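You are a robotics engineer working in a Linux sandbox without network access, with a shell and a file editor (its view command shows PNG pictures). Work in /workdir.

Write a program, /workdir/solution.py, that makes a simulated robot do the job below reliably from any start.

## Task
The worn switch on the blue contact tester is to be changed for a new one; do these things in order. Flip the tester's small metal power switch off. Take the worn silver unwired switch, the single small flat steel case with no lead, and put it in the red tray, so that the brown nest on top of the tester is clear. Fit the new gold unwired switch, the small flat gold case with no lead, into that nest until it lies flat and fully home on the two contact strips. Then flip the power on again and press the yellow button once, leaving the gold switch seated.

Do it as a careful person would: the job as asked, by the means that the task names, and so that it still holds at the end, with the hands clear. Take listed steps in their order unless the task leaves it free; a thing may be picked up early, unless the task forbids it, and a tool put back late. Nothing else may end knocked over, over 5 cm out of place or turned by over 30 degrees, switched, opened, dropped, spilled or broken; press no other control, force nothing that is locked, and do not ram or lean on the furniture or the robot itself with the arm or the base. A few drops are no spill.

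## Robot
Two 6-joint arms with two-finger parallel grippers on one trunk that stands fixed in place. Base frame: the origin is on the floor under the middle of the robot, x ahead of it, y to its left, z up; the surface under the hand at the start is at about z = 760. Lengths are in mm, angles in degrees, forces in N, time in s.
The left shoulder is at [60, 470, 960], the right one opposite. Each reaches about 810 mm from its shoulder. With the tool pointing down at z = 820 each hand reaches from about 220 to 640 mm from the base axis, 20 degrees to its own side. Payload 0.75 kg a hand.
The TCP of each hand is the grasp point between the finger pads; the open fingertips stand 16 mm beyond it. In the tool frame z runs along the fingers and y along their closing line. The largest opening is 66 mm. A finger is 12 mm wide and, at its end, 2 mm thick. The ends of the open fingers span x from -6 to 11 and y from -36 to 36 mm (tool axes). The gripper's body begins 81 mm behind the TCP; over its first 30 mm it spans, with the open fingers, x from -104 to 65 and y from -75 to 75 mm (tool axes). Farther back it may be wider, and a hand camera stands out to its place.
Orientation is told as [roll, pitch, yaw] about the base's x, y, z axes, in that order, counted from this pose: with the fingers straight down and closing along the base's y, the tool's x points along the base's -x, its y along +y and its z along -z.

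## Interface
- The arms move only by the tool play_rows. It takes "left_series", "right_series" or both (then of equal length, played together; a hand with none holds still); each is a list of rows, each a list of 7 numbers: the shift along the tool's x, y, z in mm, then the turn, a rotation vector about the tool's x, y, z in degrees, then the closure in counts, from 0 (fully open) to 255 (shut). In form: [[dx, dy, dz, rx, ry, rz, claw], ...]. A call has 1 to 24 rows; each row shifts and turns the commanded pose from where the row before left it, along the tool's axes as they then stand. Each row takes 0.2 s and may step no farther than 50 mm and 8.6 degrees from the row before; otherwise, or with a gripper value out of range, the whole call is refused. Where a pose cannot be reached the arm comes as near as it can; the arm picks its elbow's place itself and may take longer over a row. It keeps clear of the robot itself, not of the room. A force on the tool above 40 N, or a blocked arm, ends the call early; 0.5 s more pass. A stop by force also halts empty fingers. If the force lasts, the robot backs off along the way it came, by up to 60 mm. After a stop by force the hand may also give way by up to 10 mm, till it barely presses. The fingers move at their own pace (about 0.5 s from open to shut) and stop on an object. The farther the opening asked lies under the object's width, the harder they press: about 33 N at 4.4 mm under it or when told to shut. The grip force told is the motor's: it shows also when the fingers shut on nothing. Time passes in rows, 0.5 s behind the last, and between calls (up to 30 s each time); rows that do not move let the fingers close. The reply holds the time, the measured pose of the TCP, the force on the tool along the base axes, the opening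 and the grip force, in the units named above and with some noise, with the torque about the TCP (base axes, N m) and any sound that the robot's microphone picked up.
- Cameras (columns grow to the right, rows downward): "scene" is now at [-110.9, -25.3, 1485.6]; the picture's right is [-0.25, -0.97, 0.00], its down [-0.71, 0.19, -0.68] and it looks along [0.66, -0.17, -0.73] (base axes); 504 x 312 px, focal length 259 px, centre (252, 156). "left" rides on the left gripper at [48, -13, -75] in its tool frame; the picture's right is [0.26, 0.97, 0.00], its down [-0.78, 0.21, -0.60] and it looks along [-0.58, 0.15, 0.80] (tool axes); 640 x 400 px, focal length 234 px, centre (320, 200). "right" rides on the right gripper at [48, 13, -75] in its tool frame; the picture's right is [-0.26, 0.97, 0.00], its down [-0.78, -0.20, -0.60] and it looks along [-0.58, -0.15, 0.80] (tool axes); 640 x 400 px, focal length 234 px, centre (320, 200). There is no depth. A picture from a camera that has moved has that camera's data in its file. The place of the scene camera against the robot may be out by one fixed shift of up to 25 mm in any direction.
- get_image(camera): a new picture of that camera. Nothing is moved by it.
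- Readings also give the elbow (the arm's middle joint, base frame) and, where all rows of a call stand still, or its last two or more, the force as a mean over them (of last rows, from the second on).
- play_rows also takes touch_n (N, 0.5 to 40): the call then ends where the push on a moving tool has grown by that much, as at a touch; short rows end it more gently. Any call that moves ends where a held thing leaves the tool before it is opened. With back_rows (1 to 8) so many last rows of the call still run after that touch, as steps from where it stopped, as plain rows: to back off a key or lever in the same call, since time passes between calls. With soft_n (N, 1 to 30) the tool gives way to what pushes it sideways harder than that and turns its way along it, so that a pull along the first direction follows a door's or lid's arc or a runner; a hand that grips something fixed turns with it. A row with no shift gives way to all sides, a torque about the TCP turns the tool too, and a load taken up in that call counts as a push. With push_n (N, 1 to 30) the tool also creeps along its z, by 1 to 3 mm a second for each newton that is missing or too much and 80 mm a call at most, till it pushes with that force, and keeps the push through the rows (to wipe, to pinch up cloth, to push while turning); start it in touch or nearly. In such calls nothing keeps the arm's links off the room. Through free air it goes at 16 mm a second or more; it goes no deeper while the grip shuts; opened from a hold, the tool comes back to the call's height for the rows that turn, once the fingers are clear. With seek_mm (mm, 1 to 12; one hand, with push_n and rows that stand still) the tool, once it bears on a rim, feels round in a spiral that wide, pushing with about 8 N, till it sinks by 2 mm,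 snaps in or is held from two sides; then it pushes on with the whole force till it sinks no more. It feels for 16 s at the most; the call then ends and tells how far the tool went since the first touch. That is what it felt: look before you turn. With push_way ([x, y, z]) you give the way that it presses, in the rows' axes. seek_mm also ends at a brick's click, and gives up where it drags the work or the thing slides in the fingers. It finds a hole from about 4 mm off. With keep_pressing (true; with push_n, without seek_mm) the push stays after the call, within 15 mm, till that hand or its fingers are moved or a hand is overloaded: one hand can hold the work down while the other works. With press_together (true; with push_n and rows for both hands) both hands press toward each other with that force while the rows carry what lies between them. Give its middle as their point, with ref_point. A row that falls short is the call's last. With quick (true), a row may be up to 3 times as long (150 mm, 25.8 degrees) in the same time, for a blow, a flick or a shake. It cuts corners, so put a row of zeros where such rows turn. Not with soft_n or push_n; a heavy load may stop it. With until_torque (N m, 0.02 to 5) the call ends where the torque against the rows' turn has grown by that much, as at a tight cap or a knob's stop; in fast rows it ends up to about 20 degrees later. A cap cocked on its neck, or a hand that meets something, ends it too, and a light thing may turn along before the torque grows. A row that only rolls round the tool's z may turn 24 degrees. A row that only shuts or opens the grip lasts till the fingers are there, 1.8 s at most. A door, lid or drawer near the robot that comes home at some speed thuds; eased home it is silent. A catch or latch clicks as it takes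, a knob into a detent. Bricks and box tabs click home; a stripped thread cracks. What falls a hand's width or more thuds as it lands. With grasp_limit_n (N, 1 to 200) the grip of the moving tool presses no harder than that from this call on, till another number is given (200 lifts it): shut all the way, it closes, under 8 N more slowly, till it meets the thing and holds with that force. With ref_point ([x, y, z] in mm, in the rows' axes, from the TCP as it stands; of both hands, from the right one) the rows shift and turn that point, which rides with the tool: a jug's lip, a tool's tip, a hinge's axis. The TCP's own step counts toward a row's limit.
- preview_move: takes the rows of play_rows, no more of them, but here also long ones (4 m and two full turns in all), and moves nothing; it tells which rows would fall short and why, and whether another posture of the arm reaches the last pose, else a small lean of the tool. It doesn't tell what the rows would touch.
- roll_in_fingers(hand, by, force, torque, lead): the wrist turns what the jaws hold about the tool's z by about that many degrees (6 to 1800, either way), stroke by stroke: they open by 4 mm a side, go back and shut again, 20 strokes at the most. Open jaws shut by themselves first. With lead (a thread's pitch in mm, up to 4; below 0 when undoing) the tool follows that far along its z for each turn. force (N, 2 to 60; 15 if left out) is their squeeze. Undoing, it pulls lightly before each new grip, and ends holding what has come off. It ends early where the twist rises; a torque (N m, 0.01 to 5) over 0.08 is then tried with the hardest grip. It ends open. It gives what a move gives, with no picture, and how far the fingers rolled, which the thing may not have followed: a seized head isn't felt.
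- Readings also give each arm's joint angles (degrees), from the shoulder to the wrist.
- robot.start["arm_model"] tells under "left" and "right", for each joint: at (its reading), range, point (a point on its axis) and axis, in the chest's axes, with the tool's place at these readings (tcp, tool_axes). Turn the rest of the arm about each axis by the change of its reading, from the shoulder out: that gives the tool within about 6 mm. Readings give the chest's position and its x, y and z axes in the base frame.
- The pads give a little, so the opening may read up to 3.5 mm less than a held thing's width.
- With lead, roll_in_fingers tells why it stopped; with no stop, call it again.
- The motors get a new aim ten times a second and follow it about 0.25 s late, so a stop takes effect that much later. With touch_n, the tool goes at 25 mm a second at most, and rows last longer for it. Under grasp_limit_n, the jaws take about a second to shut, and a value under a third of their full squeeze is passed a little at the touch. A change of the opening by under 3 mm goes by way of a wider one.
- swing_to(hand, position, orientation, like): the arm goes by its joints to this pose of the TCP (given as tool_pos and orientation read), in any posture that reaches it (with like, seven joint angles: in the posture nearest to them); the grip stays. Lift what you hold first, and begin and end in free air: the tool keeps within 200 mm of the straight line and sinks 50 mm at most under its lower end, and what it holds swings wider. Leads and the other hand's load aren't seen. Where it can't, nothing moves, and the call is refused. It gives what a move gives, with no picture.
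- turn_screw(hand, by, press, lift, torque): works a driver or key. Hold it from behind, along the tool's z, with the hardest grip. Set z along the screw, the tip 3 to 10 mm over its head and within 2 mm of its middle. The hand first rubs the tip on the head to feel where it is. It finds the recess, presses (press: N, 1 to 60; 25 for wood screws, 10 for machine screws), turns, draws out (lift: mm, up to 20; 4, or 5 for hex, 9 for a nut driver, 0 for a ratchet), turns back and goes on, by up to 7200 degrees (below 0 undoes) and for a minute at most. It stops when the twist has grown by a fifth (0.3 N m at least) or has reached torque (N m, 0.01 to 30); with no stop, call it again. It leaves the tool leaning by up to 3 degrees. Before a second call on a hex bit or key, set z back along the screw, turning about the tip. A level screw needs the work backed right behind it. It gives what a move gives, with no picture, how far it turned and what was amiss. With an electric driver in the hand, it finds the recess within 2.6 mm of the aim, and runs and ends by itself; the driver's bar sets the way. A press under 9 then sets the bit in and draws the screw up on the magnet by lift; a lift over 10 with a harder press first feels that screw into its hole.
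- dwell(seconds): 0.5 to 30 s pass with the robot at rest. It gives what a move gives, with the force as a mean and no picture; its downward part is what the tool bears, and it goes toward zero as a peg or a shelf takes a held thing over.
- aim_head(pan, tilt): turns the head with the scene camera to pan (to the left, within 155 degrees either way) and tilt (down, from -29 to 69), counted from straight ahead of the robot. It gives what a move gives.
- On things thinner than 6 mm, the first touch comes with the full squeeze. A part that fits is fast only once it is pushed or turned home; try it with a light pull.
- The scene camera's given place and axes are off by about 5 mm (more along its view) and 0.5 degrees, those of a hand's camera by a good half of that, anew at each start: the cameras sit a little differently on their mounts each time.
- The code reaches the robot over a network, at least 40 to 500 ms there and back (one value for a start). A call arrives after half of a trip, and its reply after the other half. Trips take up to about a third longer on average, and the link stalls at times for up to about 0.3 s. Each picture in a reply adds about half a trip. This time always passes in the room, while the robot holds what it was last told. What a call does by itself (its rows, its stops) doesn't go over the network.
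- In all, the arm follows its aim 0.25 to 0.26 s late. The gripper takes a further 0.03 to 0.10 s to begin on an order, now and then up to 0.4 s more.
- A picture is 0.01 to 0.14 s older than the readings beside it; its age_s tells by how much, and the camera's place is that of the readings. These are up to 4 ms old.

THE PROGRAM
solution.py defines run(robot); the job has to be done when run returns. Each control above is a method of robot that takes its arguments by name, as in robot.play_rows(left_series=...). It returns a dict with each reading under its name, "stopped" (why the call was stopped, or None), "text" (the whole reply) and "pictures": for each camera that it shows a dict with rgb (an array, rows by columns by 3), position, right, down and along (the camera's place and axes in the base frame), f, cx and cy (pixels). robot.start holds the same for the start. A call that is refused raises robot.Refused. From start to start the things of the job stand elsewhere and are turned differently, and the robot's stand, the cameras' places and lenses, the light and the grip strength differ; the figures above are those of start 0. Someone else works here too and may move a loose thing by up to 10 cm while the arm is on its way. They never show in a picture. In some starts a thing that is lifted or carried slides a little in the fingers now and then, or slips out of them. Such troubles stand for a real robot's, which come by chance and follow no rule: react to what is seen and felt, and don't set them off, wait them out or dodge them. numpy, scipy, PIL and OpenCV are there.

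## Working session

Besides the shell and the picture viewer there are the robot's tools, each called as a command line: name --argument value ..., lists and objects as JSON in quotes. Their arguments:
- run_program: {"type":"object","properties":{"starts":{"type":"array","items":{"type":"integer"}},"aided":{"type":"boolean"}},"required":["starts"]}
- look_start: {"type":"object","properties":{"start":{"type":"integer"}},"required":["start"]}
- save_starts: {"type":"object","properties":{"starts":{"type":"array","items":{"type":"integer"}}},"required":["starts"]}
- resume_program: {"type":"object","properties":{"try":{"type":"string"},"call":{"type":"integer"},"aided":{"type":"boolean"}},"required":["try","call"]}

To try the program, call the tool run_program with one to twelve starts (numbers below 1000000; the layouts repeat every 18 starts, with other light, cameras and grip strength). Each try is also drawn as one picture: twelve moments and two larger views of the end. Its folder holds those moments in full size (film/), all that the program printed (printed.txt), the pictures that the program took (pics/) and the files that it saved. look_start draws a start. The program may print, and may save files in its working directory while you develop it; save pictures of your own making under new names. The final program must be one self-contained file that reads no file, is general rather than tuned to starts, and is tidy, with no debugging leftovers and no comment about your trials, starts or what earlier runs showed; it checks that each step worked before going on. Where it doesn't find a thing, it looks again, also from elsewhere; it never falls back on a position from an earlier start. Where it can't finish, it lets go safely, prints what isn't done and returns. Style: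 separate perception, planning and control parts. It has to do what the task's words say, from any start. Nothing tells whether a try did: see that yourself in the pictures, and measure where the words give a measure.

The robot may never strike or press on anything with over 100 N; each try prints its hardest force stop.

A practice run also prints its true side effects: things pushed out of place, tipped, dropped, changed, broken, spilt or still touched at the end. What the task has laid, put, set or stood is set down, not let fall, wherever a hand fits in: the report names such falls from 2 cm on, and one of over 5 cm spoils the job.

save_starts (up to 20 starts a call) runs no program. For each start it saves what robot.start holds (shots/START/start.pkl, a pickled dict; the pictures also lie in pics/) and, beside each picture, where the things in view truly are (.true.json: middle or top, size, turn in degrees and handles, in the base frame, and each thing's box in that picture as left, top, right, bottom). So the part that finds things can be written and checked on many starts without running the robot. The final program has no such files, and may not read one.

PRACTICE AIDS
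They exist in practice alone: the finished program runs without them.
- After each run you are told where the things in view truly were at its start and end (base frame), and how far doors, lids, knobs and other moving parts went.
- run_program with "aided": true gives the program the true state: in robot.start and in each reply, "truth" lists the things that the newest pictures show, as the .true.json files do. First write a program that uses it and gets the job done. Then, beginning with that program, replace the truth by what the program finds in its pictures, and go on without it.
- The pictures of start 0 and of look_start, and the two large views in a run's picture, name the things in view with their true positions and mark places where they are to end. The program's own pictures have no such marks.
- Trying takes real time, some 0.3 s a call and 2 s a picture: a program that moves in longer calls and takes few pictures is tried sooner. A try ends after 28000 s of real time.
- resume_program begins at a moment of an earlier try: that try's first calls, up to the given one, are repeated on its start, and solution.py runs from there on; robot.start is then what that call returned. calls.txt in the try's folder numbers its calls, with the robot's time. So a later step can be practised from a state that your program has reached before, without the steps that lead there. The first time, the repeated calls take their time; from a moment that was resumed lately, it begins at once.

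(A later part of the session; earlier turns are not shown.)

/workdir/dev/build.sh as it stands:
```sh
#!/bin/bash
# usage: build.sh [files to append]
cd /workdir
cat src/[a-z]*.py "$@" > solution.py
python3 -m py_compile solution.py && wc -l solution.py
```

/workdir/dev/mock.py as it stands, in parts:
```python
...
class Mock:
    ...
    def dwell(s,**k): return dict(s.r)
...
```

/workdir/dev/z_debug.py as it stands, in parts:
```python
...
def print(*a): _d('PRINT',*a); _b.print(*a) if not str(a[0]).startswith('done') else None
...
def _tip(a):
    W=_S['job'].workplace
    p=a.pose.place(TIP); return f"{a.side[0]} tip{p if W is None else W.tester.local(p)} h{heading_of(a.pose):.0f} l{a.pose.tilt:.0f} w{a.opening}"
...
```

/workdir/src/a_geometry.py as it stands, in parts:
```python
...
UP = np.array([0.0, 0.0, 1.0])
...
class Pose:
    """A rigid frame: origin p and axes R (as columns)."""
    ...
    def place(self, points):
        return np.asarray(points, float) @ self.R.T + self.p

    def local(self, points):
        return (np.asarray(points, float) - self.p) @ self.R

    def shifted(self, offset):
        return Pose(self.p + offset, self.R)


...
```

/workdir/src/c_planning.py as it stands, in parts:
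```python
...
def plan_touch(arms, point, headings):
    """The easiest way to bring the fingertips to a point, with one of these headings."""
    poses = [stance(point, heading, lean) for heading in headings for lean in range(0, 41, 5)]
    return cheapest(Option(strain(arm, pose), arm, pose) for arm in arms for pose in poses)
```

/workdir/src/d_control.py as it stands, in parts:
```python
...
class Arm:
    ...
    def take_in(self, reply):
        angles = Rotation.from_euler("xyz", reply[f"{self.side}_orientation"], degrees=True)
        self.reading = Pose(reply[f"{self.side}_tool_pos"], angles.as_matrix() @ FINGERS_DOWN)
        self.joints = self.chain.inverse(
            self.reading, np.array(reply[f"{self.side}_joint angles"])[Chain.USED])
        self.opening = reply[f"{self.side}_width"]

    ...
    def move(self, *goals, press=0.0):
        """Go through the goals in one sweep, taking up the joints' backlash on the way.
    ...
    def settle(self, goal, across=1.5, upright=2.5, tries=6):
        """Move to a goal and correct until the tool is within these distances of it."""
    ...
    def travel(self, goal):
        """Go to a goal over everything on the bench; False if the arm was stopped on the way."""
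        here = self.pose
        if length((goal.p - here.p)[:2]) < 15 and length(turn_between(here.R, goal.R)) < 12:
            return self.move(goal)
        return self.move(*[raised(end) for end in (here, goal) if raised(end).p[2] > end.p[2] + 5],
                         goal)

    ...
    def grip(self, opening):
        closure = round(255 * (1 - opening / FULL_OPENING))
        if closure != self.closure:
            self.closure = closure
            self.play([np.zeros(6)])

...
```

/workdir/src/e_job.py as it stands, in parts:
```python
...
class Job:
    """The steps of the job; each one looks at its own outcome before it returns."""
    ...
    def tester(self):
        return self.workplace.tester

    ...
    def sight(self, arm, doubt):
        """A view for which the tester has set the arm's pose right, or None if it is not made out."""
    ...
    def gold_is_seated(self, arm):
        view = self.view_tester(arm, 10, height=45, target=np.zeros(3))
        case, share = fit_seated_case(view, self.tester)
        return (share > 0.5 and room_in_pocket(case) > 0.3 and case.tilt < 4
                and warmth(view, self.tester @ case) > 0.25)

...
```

```bash
cd /workdir; cat src/e_job.py; cat dev/z_debug.py dev/m2.py dev/lib.py
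```

```text
# ======================================================================================
# The job
# ======================================================================================

class Trouble(Exception):
    """A step cannot be finished."""


class Mishap(Exception):
    """A case was missed or lost, and has to be looked for again."""


class Job:
    """The steps of the job; each one looks at its own outcome before it returns."""

    def __init__(self, robot):
        self.robot = robot
        self.arms = [Arm(robot, side) for side in ("left", "right")]
        self.aligned = set()
        self.workplace = None
        self.whereabouts, self.hints = {}, {"silver": [], "gold": []}

    @property
    def tester(self):
        return self.workplace.tester

    # ---- looking ----

    def survey(self):
        """Find the tray and the tester from above, then the tester exactly with a hand's camera."""
        for arm in self.arms:
            arm.park()
        for pan, tilt in ((0, 47), (20, 42), (-20, 52), (0, 35)):
            self.robot.aim_head(pan=pan, tilt=tilt)
            picture = self.robot.get_image(camera="scene")["pictures"]["scene"]
            view = View(picture, camera_pose(picture))
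            tray = find_tray(view, np.array([400, 0, BENCH_Z]), 400)
            if tray is None:
                continue
            view.hide([tray.place(TRAY_PARTS[0].corners * 1.15)])
            for rough in search_tester(view):
                tester = self.confirm_tester(rough)
                if tester is not None:
                    view.pose = view.pose.shifted(tester.p - rough.p)
                    view.hide([tester.place(HOUSING)])
                    self.workplace = Workplace(tester, tray.shifted(tester.p - rough.p), find_clutter(view))
                    spots = [spot for spot in find_spots(view, BENCH_Z + 4, WARM, 30, 12)
                             if plan_touch(self.arms, spot, (-45, 0, 45)).cost < np.inf]
                    self.whereabouts = {"silver": tester.p, "gold": (spots + [tester.p])[0]}
                    self.hints["gold"] = spots[1:4]
                    return
            for arm in self.arms:
                arm.park()
        raise Trouble("the tester and the red tray were not both found")

    def confirm_tester(self, rough):
        """The tester's level pose, by which all else is measured from here on, or None."""
        for swing in (0, -35):
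            _, arm, pose = plan_vantage(self.arms, rough.place(TESTER_MIDDLE), 130, swing)
            if arm is None:
                break
            self.clear_way(arm)
            arm.travel(pose)
            seen = track_tester(arm.look(), rough, 45)
            if seen is not None:
                tester = Pose.level(np.r_[seen.p[:2], rough.p[2]], seen.yaw)
                arm.correct(tester @ seen.inverse())
                return tester
        return None

    def clear_way(self, arm):
        for other in self.arms:
            if other is not arm:
                other.park()

    def use(self, arm):
        """Make way for an arm and, the first time, measure it against the tester."""
        self.clear_way(arm)
        if arm not in self.aligned:
            self.view_tester(arm, 45, height=120, swings=(30, -30, 0))
            self.view_tester(arm, 15)
            self.aligned.add(arm)

    def sight(self, arm, doubt):
        """A view for which the tester has set the arm's pose right, or None if it is not made out."""
        view = arm.look()
        seen = track_tester(view, self.tester, doubt) or track_tester(view, self.tester, 30)
        if seen is None:
            return None
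        error = self.tester @ seen.inverse()
        arm.correct(error)
        view.pose = error @ view.pose
        return view

    def sight_firmly(self, arm, doubt):
        view = self.sight(arm, doubt)
        if view is None:
            raise Mishap("the tester was not made out")
        return view

    def view_tester(self, arm, doubt, height=75, swings=(0, 30, -30), target=TESTER_MIDDLE):
        """A good view of the tester's top between the wide open fingers."""
        for attempt, swing in enumerate(swings):
            arm.travel(plan_vantage([arm], self.tester.place(target), height + 20 * attempt, swing).pose)
            arm.grip(FULL_OPENING)
            view = self.sight(arm, doubt)
            if view is not None:
                return view
        raise Trouble(f"the {arm.side} camera does not make out the tester")

    def display(self, arm):
        for swings in ((0, 30, -30), (30, -30), (-30, 0)):
            view = self.view_tester(arm, 15, swings=swings, target=DISPLAY_MIDDLE - [15, 0, 0])
            ink = read_display(view, self.tester)
            if ink is not None:
                return ink
        raise Trouble("the display cannot be read")

    def cases_near(self, view, point, span):
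        """Sightings of cases round a point, each on whatever it would lie on there."""
        place, sightings = self.workplace, []
        levels = [BENCH_Z + (TRAY_FLOOR if place.over_tray(point) else 0)]
        if place.over_tester(point, span):
            levels += [self.tester.p[2], self.tester.p[2] + PANEL_Z]
        for level in levels:
            sightings += [sighting for sighting in find_cases(view, np.r_[point[:2], level], span)
                          if abs(place.support(sighting.pose.p) - level) < 4 and sighting.quality > 1.45]
        return sightings

    def locate(self, metal):
        """Look for the silver or the gold case until it is seen."""
        last_known = self.whereabouts[metal]
        for number, point in enumerate(search_pattern(last_known, self.hints[metal])):
            point = np.r_[point[:2], self.workplace.support(point)]
            near_tester = self.workplace.over_tester(point, 30)
            at_work = [arm for arm in self.arms if not arm.parked]
            swing = (0, 30, -15)[number % 3]
            option = plan_vantage(at_work, point, 70, swing)
            if option.cost > 45:
                option = plan_vantage(self.arms, point, 70, swing)
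            if option.cost == np.inf:
                continue
            arm = option.arm
            self.use(arm)
            arm.travel(option.pose)
            arm.grip(FULL_OPENING)
            view = near_tester and self.sight(arm, 15) or arm.look()
            sightings = [sighting for sighting in self.cases_near(view, point, 130)
                         if (sighting.warmth > 0.3) == (metal == "gold")]
            if sightings:
                case = max(sightings, key=lambda sighting:
                           sighting.quality - length(sighting.pose.p - last_known) / 400).pose
                self.whereabouts[metal] = case.p
                return case
        raise Trouble(f"the {metal} switch was not found")

    def locate_tray(self, arm):
        """Look for the tray beneath the case in the hand."""
        for number, point in enumerate(search_pattern(self.workplace.tray.p, [])[:6]):
            option = plan_vantage([arm], point, 150, (0, 30, -30)[number % 3], holding=True)
            if option.cost < np.inf:
                self.carry(arm, option.pose)
                tray = find_tray(arm.look(), point, 140)
                if tray is not None:
                    self.workplace.tray = Pose.level(np.r_[tray.p[:2], BENCH_Z], tray.yaw)
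                    return True
        return False

    def gold_is_seated(self, arm):
        view = self.view_tester(arm, 10, height=45, target=np.zeros(3))
        case, share = fit_seated_case(view, self.tester)
        return (share > 0.5 and room_in_pocket(case) > 0.3 and case.tilt < 4
                and warmth(view, self.tester @ case) > 0.25)

    # ---- the tester's controls ----

    def switch_power(self, on):
        lever = self.tester.place(LEVER_PIVOT + 12 * UP)
        cost, arm, pose = plan_touch(self.arms, lever, self.tester.yaw + np.array([-90, -75, -60, 60, 75, 90]))
        if cost == np.inf:
            raise Trouble("the power switch is out of reach")
        self.use(arm)
        for beyond in (2, 4, 6, 6):
            self.flip_lever(arm, pose.R, 1 if on else -1, beyond)
            if shows_text(self.display(arm)) == on:
                return
        raise Trouble("the display does not follow the power switch")

    def flip_lever(self, arm, axes, way, beyond):
        """Draw the lever over with the pad of the finger behind it, to beyond (mm) its middle."""
        opening = 36.0
        behind = -np.sign(way * self.tester.R[:, 0] @ axes[:, 1])
        pad = TIP + [0, behind * opening / 2, -6]

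        def pad_at(along, height):
            return Pose(self.tester.place(LEVER_PIVOT + [way * along, 0, height]) - axes @ pad, axes)

        arm.travel(pad_at(-20, 42))
        self.sight(arm, 15)
        arm.grip(opening)
        arm.settle(pad_at(-20, 18), across=2.0, upright=3.0)
        self.sight(arm, 6)
        arm.move(pad_at(-15, 17))
        arm.settle(pad_at(-13, 17), across=2.0)
        arm.move(pad_at(-5, 17))
        arm.move(pad_at(beyond, 17))
        arm.move(pad_at(-8, 22), pad_at(-8, 45))

    def press_button(self):
        top = self.tester.place(BUTTON_TOP)
        cost, arm, pose = plan_touch(self.arms, top, range(-45, 46, 15))
        if cost == np.inf:
            raise Trouble("the yellow button is out of reach")
        self.use(arm)
        before = self.display(arm)
        for press in (8, 14):
            arm.travel(pose.shifted(22 * UP))
            self.sight(arm, 15)
            arm.grip(0)
            arm.settle(pose.shifted(7 * UP), across=2.0)
            arm.move(pose.shifted(-4 * UP), press=press)
            sunk = pose.p[2] - arm.pose.p[2]
            arm.move(pose.shifted(30 * UP))
            if not same_text(before, self.display(arm)):
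                return
            if sunk > 3.0:
                break
        raise Trouble("the display does not answer the yellow button")

    # ---- the cases ----

    def aim_at_case(self, arm, grasp, case, span):
        """Look at a case from close by; returns it and the grasp moved along with it."""
        on_tester = self.workplace.over_tester(case.p)
        view = self.sight_firmly(arm, 12) if on_tester else arm.look()
        sightings = self.cases_near(view, case.p, span)
        if not sightings:
            raise Mishap("the case is no longer there")
        seen = max(sightings, key=lambda sighting: sighting.quality).pose
        turned = wrap(seen.yaw - case.yaw, 180)
        if abs(turned) > 25:
            raise Mishap("the case has been turned")
        foot = np.r_[seen.p[:2], self.workplace.support(seen.p)]
        return (Pose.level(foot, case.yaw + turned),
                stance(foot, heading_of(grasp) + turned, grasp.tilt))

    def pick(self, arm, grasp, case):
        """Take hold of a case and lift it; returns its pose in the tool's frame."""
        arm.travel(grasp.shifted(28 * UP))
        arm.grip(GRASP_OPENING)
        case, grasp = self.aim_at_case(arm, grasp, case, 25)
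        arm.settle(grasp.shifted(12 * UP), across=2.5, upright=4.0)
        if self.workplace.over_nest(case.p):
            # The fingertips stay above the rim, or they would close on the nest itself.
            case, grasp = self.aim_at_case(arm, grasp, case, 12)
            arm.settle(grasp.shifted(1.8 * UP), across=2.0, upright=1.3)
        else:
            for _ in range(3):
                if arm.touch_down(grasp, 15):
                    arm.correct(Pose((grasp.p - arm.pose.p) * UP))
                case, grasp = self.aim_at_case(arm, grasp, case, 15)
                if (abs(arm.pose.local(grasp.p)) < [2.5, 4, 3]).all():
                    break
                arm.settle(grasp.shifted(8 * UP), upright=3.0)

        arm.grip(0)
        grip = arm.pose.inverse() @ Pose.level(case.p, case.yaw + heading_of(arm.pose) - heading_of(grasp))
        grip.p[1] = 0.0
        if not -4.5 < arm.opening - abs(grip.R[1]) @ CASE_SIZE < 2.5:
            raise Mishap("the fingers did not close squarely on the case")
        return grip

    def carry(self, arm, goal):
        for _ in range(3):
            whole = arm.travel(goal)
            if not arm.holding:
                raise Mishap("the case slipped from the fingers")
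            if whole:
                break

    def let_go(self, arm):
        """Open the fingers a little and draw them back."""
        arm.grip(max(arm.opening + 10, 30))
        clear = arm.pose.shifted(14 * UP)
        arm.move(clear, raised(clear))

    def set_down(self, arm, grip, site):
        """Put the held case on the bench or the tray's floor; False if the arm cannot."""
        twist, lean = wrap(heading_of(grip.inverse())), grip.tilt
        cost, _, pose = plan_setting_down(arm, self.workplace, site, twist, lean)
        if cost == np.inf:
            return False
        self.carry(arm, pose.shifted(16 * UP))
        arm.settle(pose.shifted(12 * UP), across=4.0, upright=5.0)
        arm.touch_down(pose.shifted(4 * UP), 25)
        return True

    def seat(self, arm, grip):
        """Lower the held case into the pocket, steering by where it and the nest are seen."""
        twist, lean = wrap(heading_of(grip.inverse())), grip.tilt
        cost, _, pose = plan_setting_down(arm, self.workplace, self.workplace.nest_site(), twist, lean)
        if cost == np.inf:
            return False

        def aim(doubt):
            """The tool's pose that centres the case, and the room that the case has now."""
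            nonlocal grip
            view = self.sight_firmly(arm, doubt)
            if not arm.holding:
                raise Mishap("the case slipped from the fingers")
            seen, share = fit_held_case(view, arm.pose, grip)
            grip = seen if share > 0.4 else grip
            miss = (self.tester.p - pose.place(grip.p)) * [1, 1, 0]
            return pose.shifted(miss), room_in_pocket(self.tester.inverse() @ arm.pose @ grip)

        self.carry(arm, pose.shifted(25 * UP))
        goal, _ = aim(15)
        arm.settle(goal.shifted(8 * UP))
        goal, _ = aim(5)
        for _ in range(4):
            arm.settle(goal.shifted(6 * UP), across=0.9)
            arm.touch_down(goal.shifted(-1 * UP), 5)
            goal, room = aim(4)
            if room > 1.1:
                break
        return True

    def bring(self, metal, arrived):
        """Take the silver case to the tray or the gold one to the nest, until it has arrived."""
        shunned = []
        other = "gold" if metal == "silver" else "silver"
        for _ in range(10):
            case = self.locate(metal)
            if arrived(case):
                return
            place = self.workplace
            handover = place.handover_site(self.whereabouts[other])
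            goal = place.nest_site() if metal == "gold" else place.tray_site()
            (cost, arm, grasp), site = plan_transfer(self.arms, place, case, goal, handover, shunned)
            if cost == np.inf:
                raise Trouble(f"the {metal} switch lies out of reach")
            self.use(arm)
            try:
                grip = self.pick(arm, grasp, case)
                if site is handover:
                    done = False
                elif metal == "gold":
                    done = self.seat(arm, grip)
                else:
                    done = self.locate_tray(arm) and self.set_down(arm, grip, place.tray_site())
                if not done:
                    self.set_down(arm, grip, place.handover_site(self.whereabouts[other]))
            except Mishap as mishap:
                print(f"{metal} switch: {mishap}; looking again")
                shunned.append(grasp.R)
            self.whereabouts[metal] = arm.pose.place(TIP)
            self.let_go(arm)
        raise Trouble(f"the {metal} switch could not be put in its place")

    def discard_silver(self):
        self.bring("silver", lambda case: self.workplace.over_tray(case.p, -12))

    def fit_gold(self):
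        def arrived(case):
            arm = next(arm for arm in self.arms if not arm.parked)
            return self.workplace.over_nest(case.p) and self.gold_is_seated(arm)

        self.bring("gold", arrived)

    def withdraw(self):
        for arm in self.arms:
            arm.park()
            arm.grip(FULL_OPENING)


def run(robot):
    job = Job(robot)
    steps = [("find the tester", job.survey),
             ("switch the power off", lambda: job.switch_power(False)),
             ("put the silver switch in the red tray", job.discard_silver),
             ("seat the gold switch in the nest", job.fit_gold),
             ("switch the power on", lambda: job.switch_power(True)),
             ("press the yellow button", job.press_button)]
    try:
        while steps:
            steps[0][1]()
            print("done:", steps.pop(0)[0])
    except (Trouble, robot.Refused) as trouble:
        print(f"stopped because {trouble}; not done:", ", ".join(name for name, _ in steps))
    job.withdraw()


# ---- dev only ----
import pickle as _pk, functools as _ft, builtins as _b
np.set_printoptions(suppress=True,linewidth=200,precision=1)
_LOG=[]; _T=[]; _S={}
def _d(*a): _T.append(' '.join(str(x) for x in a))
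def print(*a): _d('PRINT',*a); _b.print(*a) if not str(a[0]).startswith('done') else None
def _P(p): return 'None' if p is None else f'{p.p} y{p.yaw:.1f} t{p.tilt:.1f}'
def _tip(a):
    W=_S['job'].workplace
    p=a.pose.place(TIP); return f"{a.side[0]} tip{p if W is None else W.tester.local(p)} h{heading_of(a.pose):.0f} l{a.pose.tilt:.0f} w{a.opening}"
def _wrap(owner,name,after=None,before=None):
    f=owner[name] if isinstance(owner,dict) else getattr(owner,name)
    def g(*a,**k):
        if before: before(*a,**k)
        r=f(*a,**k)
        if after: after(r,*a,**k)
        return r
    owner.__setitem__(name,g) if isinstance(owner,dict) else setattr(owner,name,g)
def _look(v,a):
    _S['n']+=1
    _LOG.append(dict(view=v,n=_S['n'],side=a.side,arm=a,tool_cam=v.pose.inverse()@a.pose,opening=a.opening,truth=_S.get('truth')))
    _d(f' look#{len(_LOG)-1}',_tip(a))
def _take(r,a,reply):
    if reply.get('stopped') or any('out of reach' in k for k in reply): _d('  STOP',reply.get('stopped'),[k for k in reply if 'reach' in k],reply[a.side+'_force'])
    snd=[(k,reply[k]) for k in reply if 'sound' in k or 'heard' in k]
    if snd: _d('  SOUND',snd)
    _S['clock']=reply['clock']; _S['F']=reply[a.side+'_force']
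    if 'truth' in reply: _S['truth']=reply['truth']
def _loc(p):
    W=_S['job'].workplace; return _P(p if W is None or p is None else W.tester.inverse()@p)
_G=globals()
_wrap(Arm,'look',_look); _wrap(Arm,'take_in',_take)
_wrap(Arm,'calibrate',lambda r,a,p:_d('  fingers',a.side,a.fingertips,'mount err',(a.reading.inverse()@camera_pose(p)).p-a.mount.p))
_wrap(Arm,'correct',None,lambda a,e:_d('  correct',e.place(a.pose.p)-a.pose.p,turn_between(np.eye(3),e.R)))
_wrap(Arm,'move',lambda r,a,*g,**k:_d(f'   move t{_S["clock"]}',_tip(a),'miss',a.pose.p-g[-1].p,k or '',_S['F'] if k else ''))
_wrap(Arm,'touch_down',lambda r,a,g,d:_d('  touch',r))
_wrap(Arm,'grip',lambda r,a,o:_d('  grip',round(o),_tip(a)))
_wrap(_G,'track_tester',lambda r,v,e,d:_d('  TRACK FAIL',d) if r is None else None)
_wrap(_G,'find_tray',lambda r,*a:_d('  tray',_loc(r)))
_wrap(_G,'find_cases',lambda r,v,c,s:_d('  cases',round(c[2]),*[f'| {_loc(x.pose)} q{x.quality:.2f} w{x.warmth:.2f}' for x in sorted(r,key=lambda x:-x.quality)[:2]]))
_wrap(_G,'fit_held_case',lambda r,v,t,g:_d('  held',g.p,'->',r[0].p,turn_between(g.R,r[0].R),f'{r[1]:.2f}',_loc(t@r[0])))
_wrap(_G,'fit_seated_case',lambda r,v,t:_d('  seated',_P(r[0]),f'share {r[1]:.2f} room {room_in_pocket(r[0]):.1f} warm {warmth(v,t@r[0]):.2f}'))
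_wrap(_G,'read_display',lambda r,*a:_d('  ink',None if r is None else f'{np.nanpercentile(r,90):.2f} seen {np.isfinite(r).mean():.2f}'))
_wrap(_G,'same_text',lambda r,a,b:_d('  corr',np.corrcoef(a[np.isfinite(a+b)],b[np.isfinite(a+b)])[0,1]))
_wrap(_G,'plan_transfer',lambda r,*a:_d('PLAN',f'{r[0].cost:.0f}',r[0].arm and (r[0].arm.side,round(heading_of(r[0].pose)),round(r[0].pose.tilt)),'direct' if r[1] is a[3] else 'handover'))
for _n in('locate','locate_tray','flip_lever','press_button','pick','set_down','seat','let_go','gold_is_seated','use'):
    _wrap(Job,_n,None,lambda *a,_n=_n,**k:_d(_n.upper(),*[x for x in a if isinstance(x,str)]))
_wrap(Job,'__init__',None,lambda j,r:_S.update(job=j,n=0))
_run=run
def run(robot):
    try: _run(robot)
    finally:
        open('trace.txt','w').write('\n'.join(_T)+'\n')
        W=_S['job'].workplace
        out=[dict(rgb=e['view'].rgb.astype(np.uint8),pose=(e['view'].pose.p,e['view'].pose.R),f=e['view'].focal,c=e['view'].centre,tool_cam=(e['tool_cam'].p,e['tool_cam'].R),opening=e['opening'],side=e['side']) for e in _LOG]
        _pk.dump(out,open('log.pkl','wb')); _pk.dump(W and (W.tester.p,W.tester.R),open('tester.pkl','wb'))
import pickle,numpy as np,cv2,sys
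L=pickle.load(open(sys.argv[1]+'/log.pkl','rb'))
idx=[int(a) for a in sys.argv[2].split(',')]; sc=float(sys.argv[3]); nc=int(sys.argv[4])
ims=[]
for i in idx:
    im=np.ascontiguousarray(L[i]['rgb'][::-1,::-1,::-1]); im=cv2.resize(im,None,fx=sc,fy=sc,interpolation=cv2.INTER_AREA if sc<1 else cv2.INTER_CUBIC)
    cv2.putText(im,str(i),(5,20),0,0.7,(0,255,255),2); ims.append(im)
while len(ims)%nc: ims.append(ims[0]*0)
cv2.imwrite('dev/a.png',np.vstack([np.hstack(ims[i:i+nc]) for i in range(0,len(ims),nc)]))
import glob,pickle,json,sys,time
exec(''.join(open(f).read() for f in sorted(glob.glob('/workdir/src/[a-z]_*.py'))))
np.set_printoptions(suppress=True,linewidth=170,precision=2)
def start(s): return pickle.load(open(f'/workdir/shots/{s}/start.pkl','rb'))
def truth(s):
    T={}
    for c in ['scene','left','right']:
        for t in json.load(open(f'/workdir/shots/{s}/pics/000_{c}.true.json'))['things']:
            n=t['name']
            if n=='unwired switch': n='gold' if t['centre'][2]<800 else 'silver'
            T[n]=t
    return T
def read_pose(r,h): return Pose(r[h+'_tool_pos'],Rotation.from_euler('xyz',r[h+'_orientation'],degrees=True).as_matrix()@FINGERS_DOWN)
def draw(view,fits,s=2):
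    im=cv2.resize(view.rgb.astype(np.uint8),None,fx=s,fy=s,interpolation=cv2.INTER_CUBIC)
    for f in fits:
        for q,a,m in zip(view.project(f.pose.place(f.outline.points)),f.seen,f.matched):
            if abs(q).max()<5000: cv2.circle(im,(int((q[0]+.5)*s),int((q[1]+.5)*s)),1,(0,255,0) if m else (255,0,255) if a else (0,128,255),-1)
    return im
```

```bash
cd /workdir; python3 dev/m2.py runs/012_start2 8,12,15,17,19,20,21,23,24 0.8 3; ls runs runs/012_start2; sed -E 's/ +/ /g' runs/012_start2/trace.txt | grep -v '^ move' | cut -c1-170
```

```text
runs:
002_start9
003_start0
004_start0
005_start0
006_start0
007_start0
007_start18
008_start0
009_start0
010_start0
011_start1
011_start2
012_start2

runs/012_start2:
calls.txt
film
film.png
log.pkl
pics
printed.txt
solution.py
tester.pkl
trace.txt
 tray [ 323.4 -125.8 759.8] y89.9 t0.0
 fingers left [-2.7 0.4 7. ] mount err [ 0.4 -0.1 0.1]
 look#0 l tip[408.2 59.5 950.1] h0 l19 w65.9
 correct [3.2 2.9 4.3] [-1.2 1.4 -0. ]
PRINT done: find the tester
USE
 grip 66 l tip[-95.2 -65.9 114.2] h-0 l19 w65.9
 fingers left [-2.7 0.4 7.1] mount err [-0. -0.3 0.2]
 look#1 l tip[-95.7 -65.9 114.6] h-0 l19 w65.9
 correct [-0.5 -0.1 -0.4] [0.1 0.1 0.1]
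 grip 66 l tip[-51.7 -61.4 77.4] h-0 l20 w65.9
 fingers left [-2.7 0.4 7. ] mount err [ 0.4 -0.2 0. ]
 look#2 l tip[-51.7 -61.9 77.4] h-0 l20 w65.9
 correct [-0.4 2.5 0.5] [-0.1 -0.2 0.1]
FLIP_LEVER
 fingers left [-2.7 0.4 7. ] mount err [ 0.6 0. -0.2]
 look#3 l tip[ 4.4 -136.2 29.3] h-58 l25 w65.9
 correct [6.5 6. 2.8] [-0.4 -1.4 0.4]
 grip 36 l tip[ 12. -131.6 32.7] h-57 l26 w35.8
 look#4 l tip[ 2.1 -135.9 5.5] h-58 l25 w35.8
 correct [ 0.5 -0. 0.5] [-0. 0.2 0. ]
 SOUND [('heard', 'click')]
 grip 66 l tip[-27.1 -21.2 70.8] h-0 l20 w65.9
 look#5 l tip[-27.4 -21.1 70.6] h-0 l20 w65.9
 correct [-8.1 -6.3 -3.1] [ 0.4 1.1 -0.2]
 ink 0.02 seen 1.00
PRINT done: switch the power off
LOCATE silver
USE
 grip 66 l tip[-47.4 -7.9 74.7] h-0 l11 w65.9
 look#6 l tip[-47.8 -8. 74.6] h-0 l11 w65.9
 correct [ 0.3 -0.9 1. ] [-0.6 -0.2 -0.1]
 cases 760 | [ 33.1 -93.4 -72. ] y157.7 t0.1 q1.50 w0.94 | [ 32. -68.2 -72. ] y7.2 t0.2 q1.36 w0.13
 cases 832 | [ 0.6 -16.4 0. ] y89.6 t1.3 q2.27 w0.03 | [ 73.5 -74.3 0. ] y90.4 t0.1 q1.68 w0.08
 cases 823 | [ 5.6 -19.3 -9.2] y178.8 t0.2 q2.02 w0.03 | [ 70. -69.9 -9.2] y-154.0 t0.2 q1.57 w0.08
PLAN 47 ('left', 2, 8) direct
USE
PICK
 grip 48 l tip[ -0.3 -15.9 33.5] h2 l8 w48.0
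 look#7 l tip[ -0.3 -15.6 33.5] h2 l8 w48.0
 correct [0.1 1.4 0.4] [-0.1 -0.1 -0. ]
 cases 760 | [ 7.3 -18. -72.1] y179.1 t0.4 q1.71 w0.78 | [ 7.5 4.6 -72. ] y55.4 t0.1 q1.05 w0.74
 cases 832 | [ 0.4 -16.2 0.2] y90.0 t1.8 q1.97 w0.02 | [ 4.8 -39.3 -0. ] y54.5 t0.2 q1.11 w0.09
 cases 823 | [ 3.8 -18.7 -9.1] y-179.9 t1.7 q1.78 w0.03 | [-18.2 -18.6 -9.2] y-129.0 t0.4 q1.07 w0.77
 look#8 l tip[ 0.2 -16.8 9.6] h2 l8 w48.0
 correct [ 0.1 -0. 0.3] [0.1 0.1 0.1]
 cases 760 | [ 12.9 -14.2 -72. ] y177.0 t0.2 q1.42 w0.79
 cases 832 | [ 0.7 -17.1 0.3] y90.7 t4.3 q1.95 w0.03
 cases 823 | [ 6. -12. -9.4] y1.5 t3.5 q1.57 w0.02 | [ 5.9 -19.4 -9.4] y-179.6 t4.9 q1.52 w0.01
 grip 0 l tip[ 1.4 -18. 4.2] h3 l8 w23.0
LOCATE_TRAY
 look#9 l tip[-267.6 -200.5 77.8] h-45 l20 w23.0
 tray [-172.6 -249.2 -72.4] y90.4 t0.0
SET_DOWN
 touch True
LET_GO
 grip 33 l tip[-175.9 -221. -64.2] h-90 l20 w33.0
LOCATE silver
USE
 grip 66 l tip[-277.1 -177.8 43.7] h-31 l20 w65.9
 look#10 l tip[-277.7 -177.6 43.5] h-31 l20 w65.9
 cases 763 | [-162.6 -219. -69. ] y-2.5 t0.4 q2.05 w0.16 | [ -97.6 -326.9 -69. ] y144.1 t0.0 q1.39 w0.69
 cases 832 | [ -62.1 -163.2 -0.1] y97.1 t0.1 q1.42 w-0.02 | [-223.4 -266.7 0. ] y96.6 t0.4 q1.41 w0.99
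 cases 823 | [-212.9 -277.6 -9.2] y96.3 t0.2 q1.45 w1.01 | [-273.8 -179.2 -9.3] y89.0 t2.0 q1.40 w0.85
PRINT done: put the silver switch in the red tray
LOCATE gold
USE
 grip 66 l tip[-215. -35.9 43.7] h0 l0 w65.9
 look#11 l tip[-215.2 -36.1 43.6] h0 l1 w65.9
 cases 760 | [-159.5 -23.3 -72. ] y89.0 t0.3 q2.30 w0.56 | [-66.2 52.4 -72.1] y-177.6 t0.2 q1.17 w-0.07
 cases 832 | [-235.8 -131.1 -0.1] y178.9 t2.3 q1.44 w0.81 | [-199.5 -132.4 -0. ] y112.7 t0.2 q1.32 w0.75
 cases 823 | [-194.7 -138.5 -9.2] y4.3 t0.4 q1.35 w0.77 | [-226.5 -136.3 -9.2] y149.2 t0.6 q1.27 w0.79
PLAN 10 ('left', 1, 8) direct
USE
PICK
 grip 48 l tip[-162.4 -19.7 -44.7] h1 l8 w48.0
 look#12 l tip[-162.9 -19.6 -45. ] h1 l8 w48.0
 cases 760 | [-159.1 -26.1 -72. ] y89.1 t0.5 q1.91 w0.56 | [-163.1 -7.9 -72. ] y93.3 t0.5 q1.08 w0.00
 touch True
 correct [0. 0. 0.1] [0. 0. 0.]
 look#13 l tip[-159.9 -26.3 -71.4] h1 l8 w47.0
 cases 760 | [-159. -26.5 -72.2] y89.1 t0.4 q1.84 w0.55
 grip 0 l tip[-159.9 -29.8 -71.5] h1 l8 w23.0
SEAT
 look#14 l tip[-3.3 0.1 19.4] h2 l7 w23.0
 correct [-0.4 -0.8 0.2] [0.1 0.1 0.1]
 held [ 2.3 0. 16.6] -> [ 0.6 0.1 16.5] [ 0. -2.7 -0.4] 0.86 [-1.3 -0.6 19.5] y90.5 t2.0
 look#15 l tip[-3.2 0.9 8. ] h2 l8 w23.0
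 correct [-0.2 0.5 0.1] [-0. -0.1 0.1]
 held [ 0.6 0.1 16.5] -> [ 0.5 -0. 16.5] [-0. -0.9 -0. ] 0.79 [-0.8 1.3 8.1] y90.3 t3.8
 touch True
 look#16 l tip[-2.3 -1.1 -1.5] h2 l8 w23.0
 correct [-0.1 0. 0.3] [-0. -0. -0.]
 held [ 0.5 -0. 16.5] -> [ 0.4 -0.3 16.5] [-0. -0.7 0.1] 0.95 [ 0.3 -1.4 -1.4] y90.5 t4.2
LET_GO
 grip 33 l tip[-2.1 -0.2 -0.8] h2 l8 w25.3
LOCATE gold
USE
 grip 66 l tip[-47.6 -10.9 72.6] h0 l10 w65.9
 look#17 l tip[-47.9 -11.1 72.8] h0 l10 w65.9
 correct [ 0.6 -1.5 -1.3] [ 0.1 0.1 -0.2]
 cases 760 | [ 27.1 37.6 -72. ] y1.1 t0.2 q1.43 w0.66 | [ 49.4 0.6 -72. ] y0.8 t0.4 q1.34 w0.56
 cases 832 | [-1.7 -1.4 0. ] y90.8 t0.6 q1.92 w0.56 | [ 47.7 -44.5 0. ] y90.8 t0.4 q1.66 w0.06
 cases 823 | [ 84.8 -77.2 -9.2] y92.4 t0.4 q1.72 w0.07 | [ 5.5 0.5 -9.2] y89.6 t0.7 q1.71 w0.56
GOLD_IS_SEATED
 grip 66 l tip[-28.9 -6.7 48.8] h-0 l10 w65.9
 look#18 l tip[-29.3 -7. 48.6] h-0 l10 w65.9
 correct [-0.3 0.7 0.3] [ 0.1 -0.1 0.1]
 seated [ 0.1 -1. -2. ] y90.2 t2.6 share 0.96 room 2.0 warm 0.56
PRINT done: seat the gold switch in the nest
USE
FLIP_LEVER
 look#19 l tip[ -4.5 -118.6 31. ] h-58 l30 w65.9
 correct [7.5 8. 1.1] [ 0.1 -1.3 0.5]
 grip 36 l tip[ 4.6 -112. 32.6] h-57 l31 w35.8
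 look#20 l tip[ -8. -116.8 4.9] h-58 l29 w35.8
 correct [ 0.7 -0.3 0.9] [0.1 0.3 0.3]
 SOUND [('heard', 'click')]
 grip 66 l tip[-25.1 -21. 71.4] h0 l20 w65.9
 look#21 l tip[-25.7 -21.2 71.1] h0 l20 w65.9
 correct [-7.8 -6.6 -3.5] [ 0.1 1.1 -0.8]
 ink 0.72 seen 1.00
PRINT done: switch the power on
PRESS_BUTTON
USE
 grip 66 l tip[-21.7 -22.9 71.5] h0 l20 w65.9
 look#22 l tip[-21.8 -23.1 71.5] h0 l20 w65.9
 correct [-0.6 0.7 -0.4] [ 0. -0.1 -0. ]
 ink 0.74 seen 1.00
 look#23 l tip[ -0.9 -73.4 26.4] h-30 l21 w65.9
 correct [3.4 3.4 2. ] [-0.2 -0.6 0.2]
 grip 0 l tip[ 4.9 -71.4 29.3] h-29 l22 w0.0
 SOUND [('heard', 'click')]
 grip 66 l tip[-25.2 -20.7 68. ] h0 l20 w65.9
 look#24 l tip[-25.7 -20.6 67.9] h0 l20 w65.9
 correct [-3.1 -4.1 -1.8] [ 0.2 0.7 -0.2]
 ink 0.71 seen 1.00
 corr -0.11160257068035892
PRINT done: press the yellow button
 grip 66 l tip[-228.8 225.7 211.3] h-0 l1 w65.9
 grip 66 r tip[-253.5 -482.6 209. ] h-0 l1 w65.9
```

View /workdir/dev/a.png

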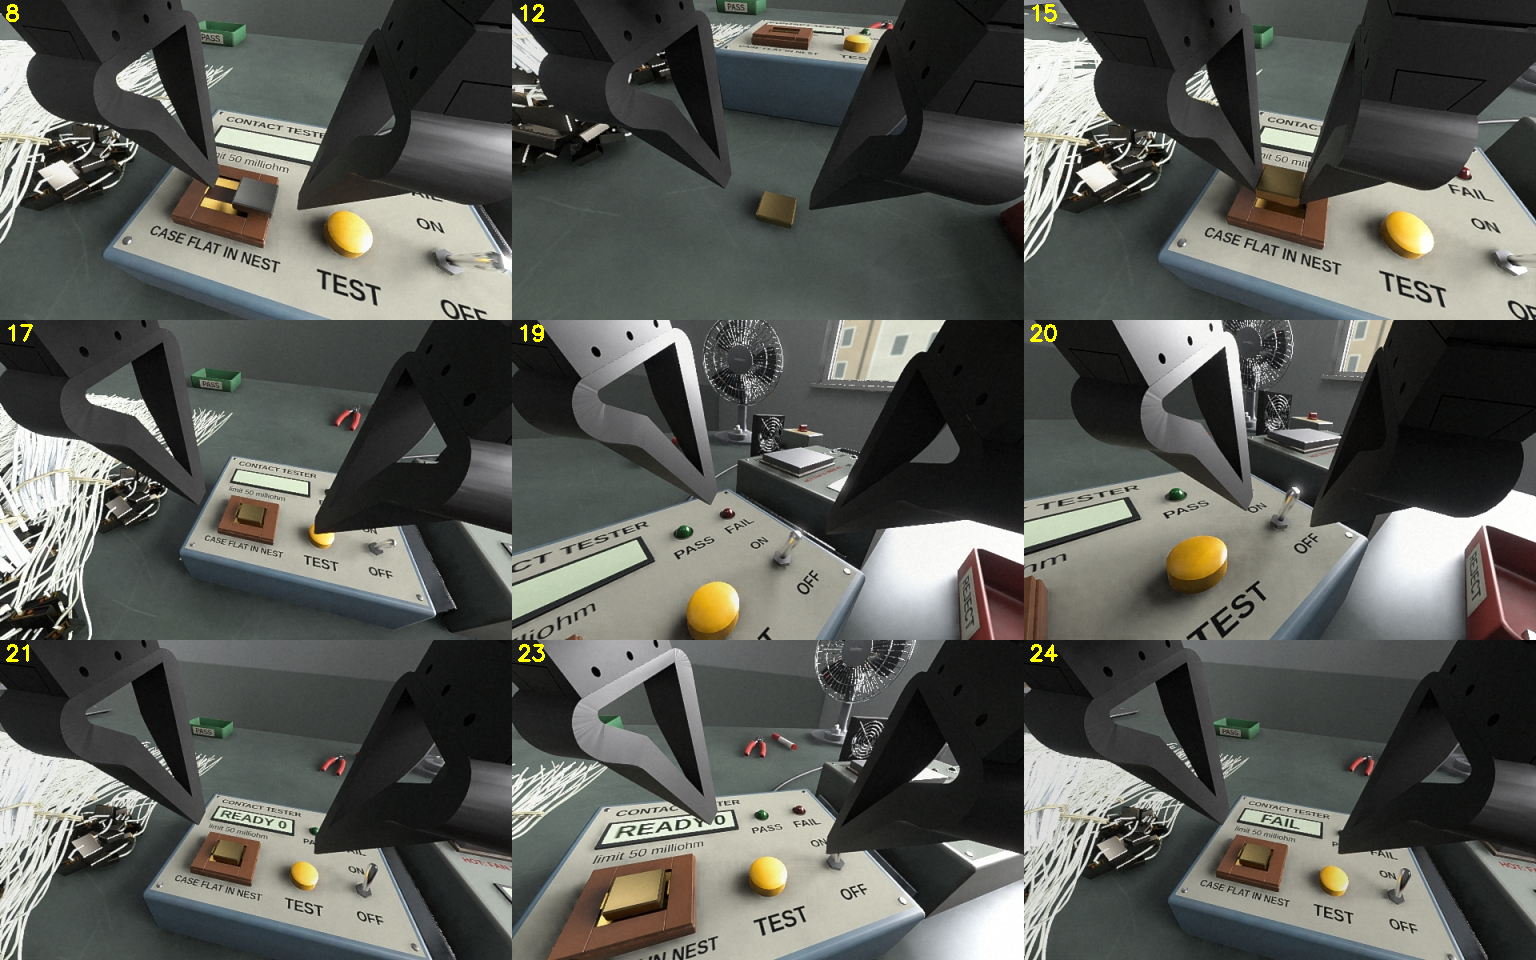

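```bash
cd /workdir; cat > dev/crop.py <<'E'
import pickle,numpy as np,cv2,sys
exec(open('/workdir/dev/lib.py').read())
# usage: crop.py RUN idx,list x,y,z half_mm ncols  (crop around a tester-frame point)
L=pickle.load(open(sys.argv[1]+'/log.pkl','rb')); T=Pose(*pickle.load(open(sys.argv[1]+'/tester.pkl','rb')))
idx=[int(a) for a in sys.argv[2].split(',')]; pt=T.place([float(a) for a in sys.argv[3].split(',')]); half=float(sys.argv[4]); nc=int(sys.argv[5])
ims=[]
for i in idx:
    e=L[i]; cam=Pose(*e['pose']); l=cam.local(pt); px=l[:2]*e['f']/l[2]+e['c']; h=half*e['f']/l[2]
    s=250/h; M=np.array([[-s,0,250+s*px[0]],[0,-s,250+s*px[1]]])
    im=cv2.warpAffine(np.ascontiguousarray(e['rgb'][:,:,::-1]),M,(500,500),flags=cv2.INTER_CUBIC)
    cv2.putText(im,str(i),(5,20),0,0.7,(0,255,255),2); ims.append(im)
while len(ims)%nc: ims.append(ims[0]*0)
cv2.imwrite('dev/a.png',np.vstack([np.hstack(ims[i:i+nc]) for i in range(0,len(ims),nc)]))
E
python3 dev/crop.py runs/012_start2 6,16,18,23,24,8 0,0,0 32 3; cat runs/012_start2/printed.txt | head -40; tail -5 runs/012_start2/calls.txt; cat shots/2/pics/000_scene.true.json | head -c 2500
```

```text
104 148.1 s play_rows
105 150.6 s play_rows
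106 151.9 s play_rows
107 152.1 s get_image
108 156.0 s play_rows
{"time_s": 0.0, "things": [{"name": "tester power switch", "centre": [501.0, 7.0, 839.0], "handles": [[503.0, 7.0, 845.0]], "moves": "turns", "axis": [0.0, 1.0, 0.0], "pivot": [497.0, 7.0, 826.0], "now": 18.0, "shut_open": [-18.0, 18.0]}, {"name": "unwired switch", "centre": [500.0, 115.0, 836.0], "size": [24.0, 19.0, 8.0], "yaw": -90.0, "tilt": 0, "foot_top_z": [832.0, 840.0]}, {"name": "red parts tray", "top": [320.0, -120.0, 763.0], "size": [136.0, 106.0], "yaw": -90.0}, {"name": "unwired switch", "centre": [340.0, 100.0, 764.0], "size": [24.0, 19.0, 8.0], "yaw": -90.0, "tilt": 0, "foot_top_z": [760.0, 768.0], "box": [188, 208, 195, 215]}, {"name": "tester nest", "top": [500.0, 132.0, 830.0], "size": [30.0, 25.0], "yaw": -90.0}, {"name": "test button", "centre": [497.0, 60.0, 827.0], "moves": "slides", "axis": [0.0, 0.0, -1.0], "now": -0.0, "shut_open": [0.0, 4.0]}, {"name": "parts tray", "centre": [320.0, -120.0, 780.0], "size": [150.0, 120.0, 40.0], "yaw": -90.0, "tilt": 0, "foot_top_z": [760.0, 800.0], "box": [227, 183, 273, 221]}, {"name": "heat dial", "centre": [514.0, -231.0, 845.0], "handles": [[514.0, -231.0, 850.0]], "moves": "turns", "axis": [0.0, 0.0, -1.0], "pivot": [514.0, -231.0, 835.0], "now": 0.0, "shut_open": [0.0, 180.0]}, {"name": "wired switch", "centre": [314.0, 449.0, 843.0], "size": [24.0, 19.0, 8.0], "yaw": -47.0, "tilt": 47, "foot_top_z": [830.0, 855.0], "box": [67, 228, 79, 234]}]}
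```

View /workdir/dev/a.png

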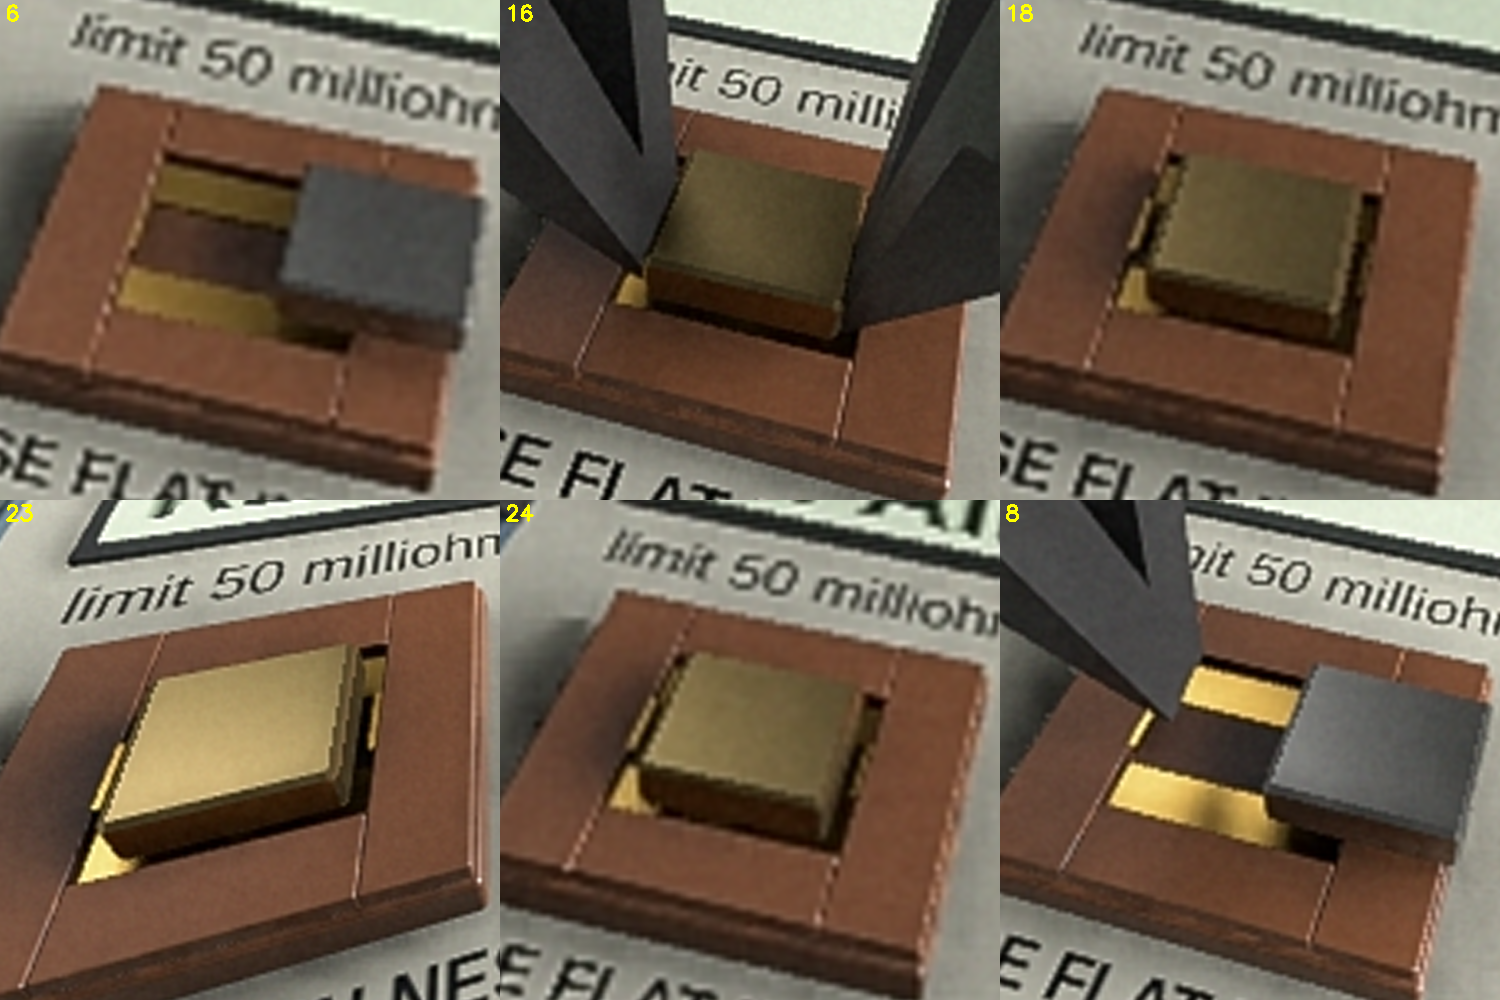

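```bash
cd /workdir; cat > dev/expD.py <<'E'

def _push_home(job):
    top = job.tester.place([0, 0, 6.0])
    cost, arm, pose = plan_touch(job.arms, top, range(-15, 16, 15))
    arm.travel(pose.shifted(22 * UP)); job.sight(arm, 15); arm.grip(0)
    arm.settle(pose.shifted(7 * UP), across=1.5)
    for press in (3, 8, 14, 20, 28):
        arm.move(pose.shifted(-1 * UP), press=press)
        r = job.robot.dwell(seconds=0.5); arm.take_in(r)
        _b.print(press, _tip(arm), r[arm.side + '_force'], [t for t in _S['truth'] if t['name'] == 'unwired switch'] if press == 28 else '')
    arm.move(pose.shifted(30 * UP))
    job.gold_is_seated(arm)
    _b.print([t for t in _S['truth'] if t['name'] == 'unwired switch'])
_fg = Job.fit_gold
def _fit(self):
    _fg(self); _b.print([t for t in _S['truth'] if t['name'] == 'unwired switch']); _push_home(self)
Job.fit_gold = _fit
E
dev/build.sh dev/z_debug.py dev/expD.py
```

```text
1436 solution.py
```

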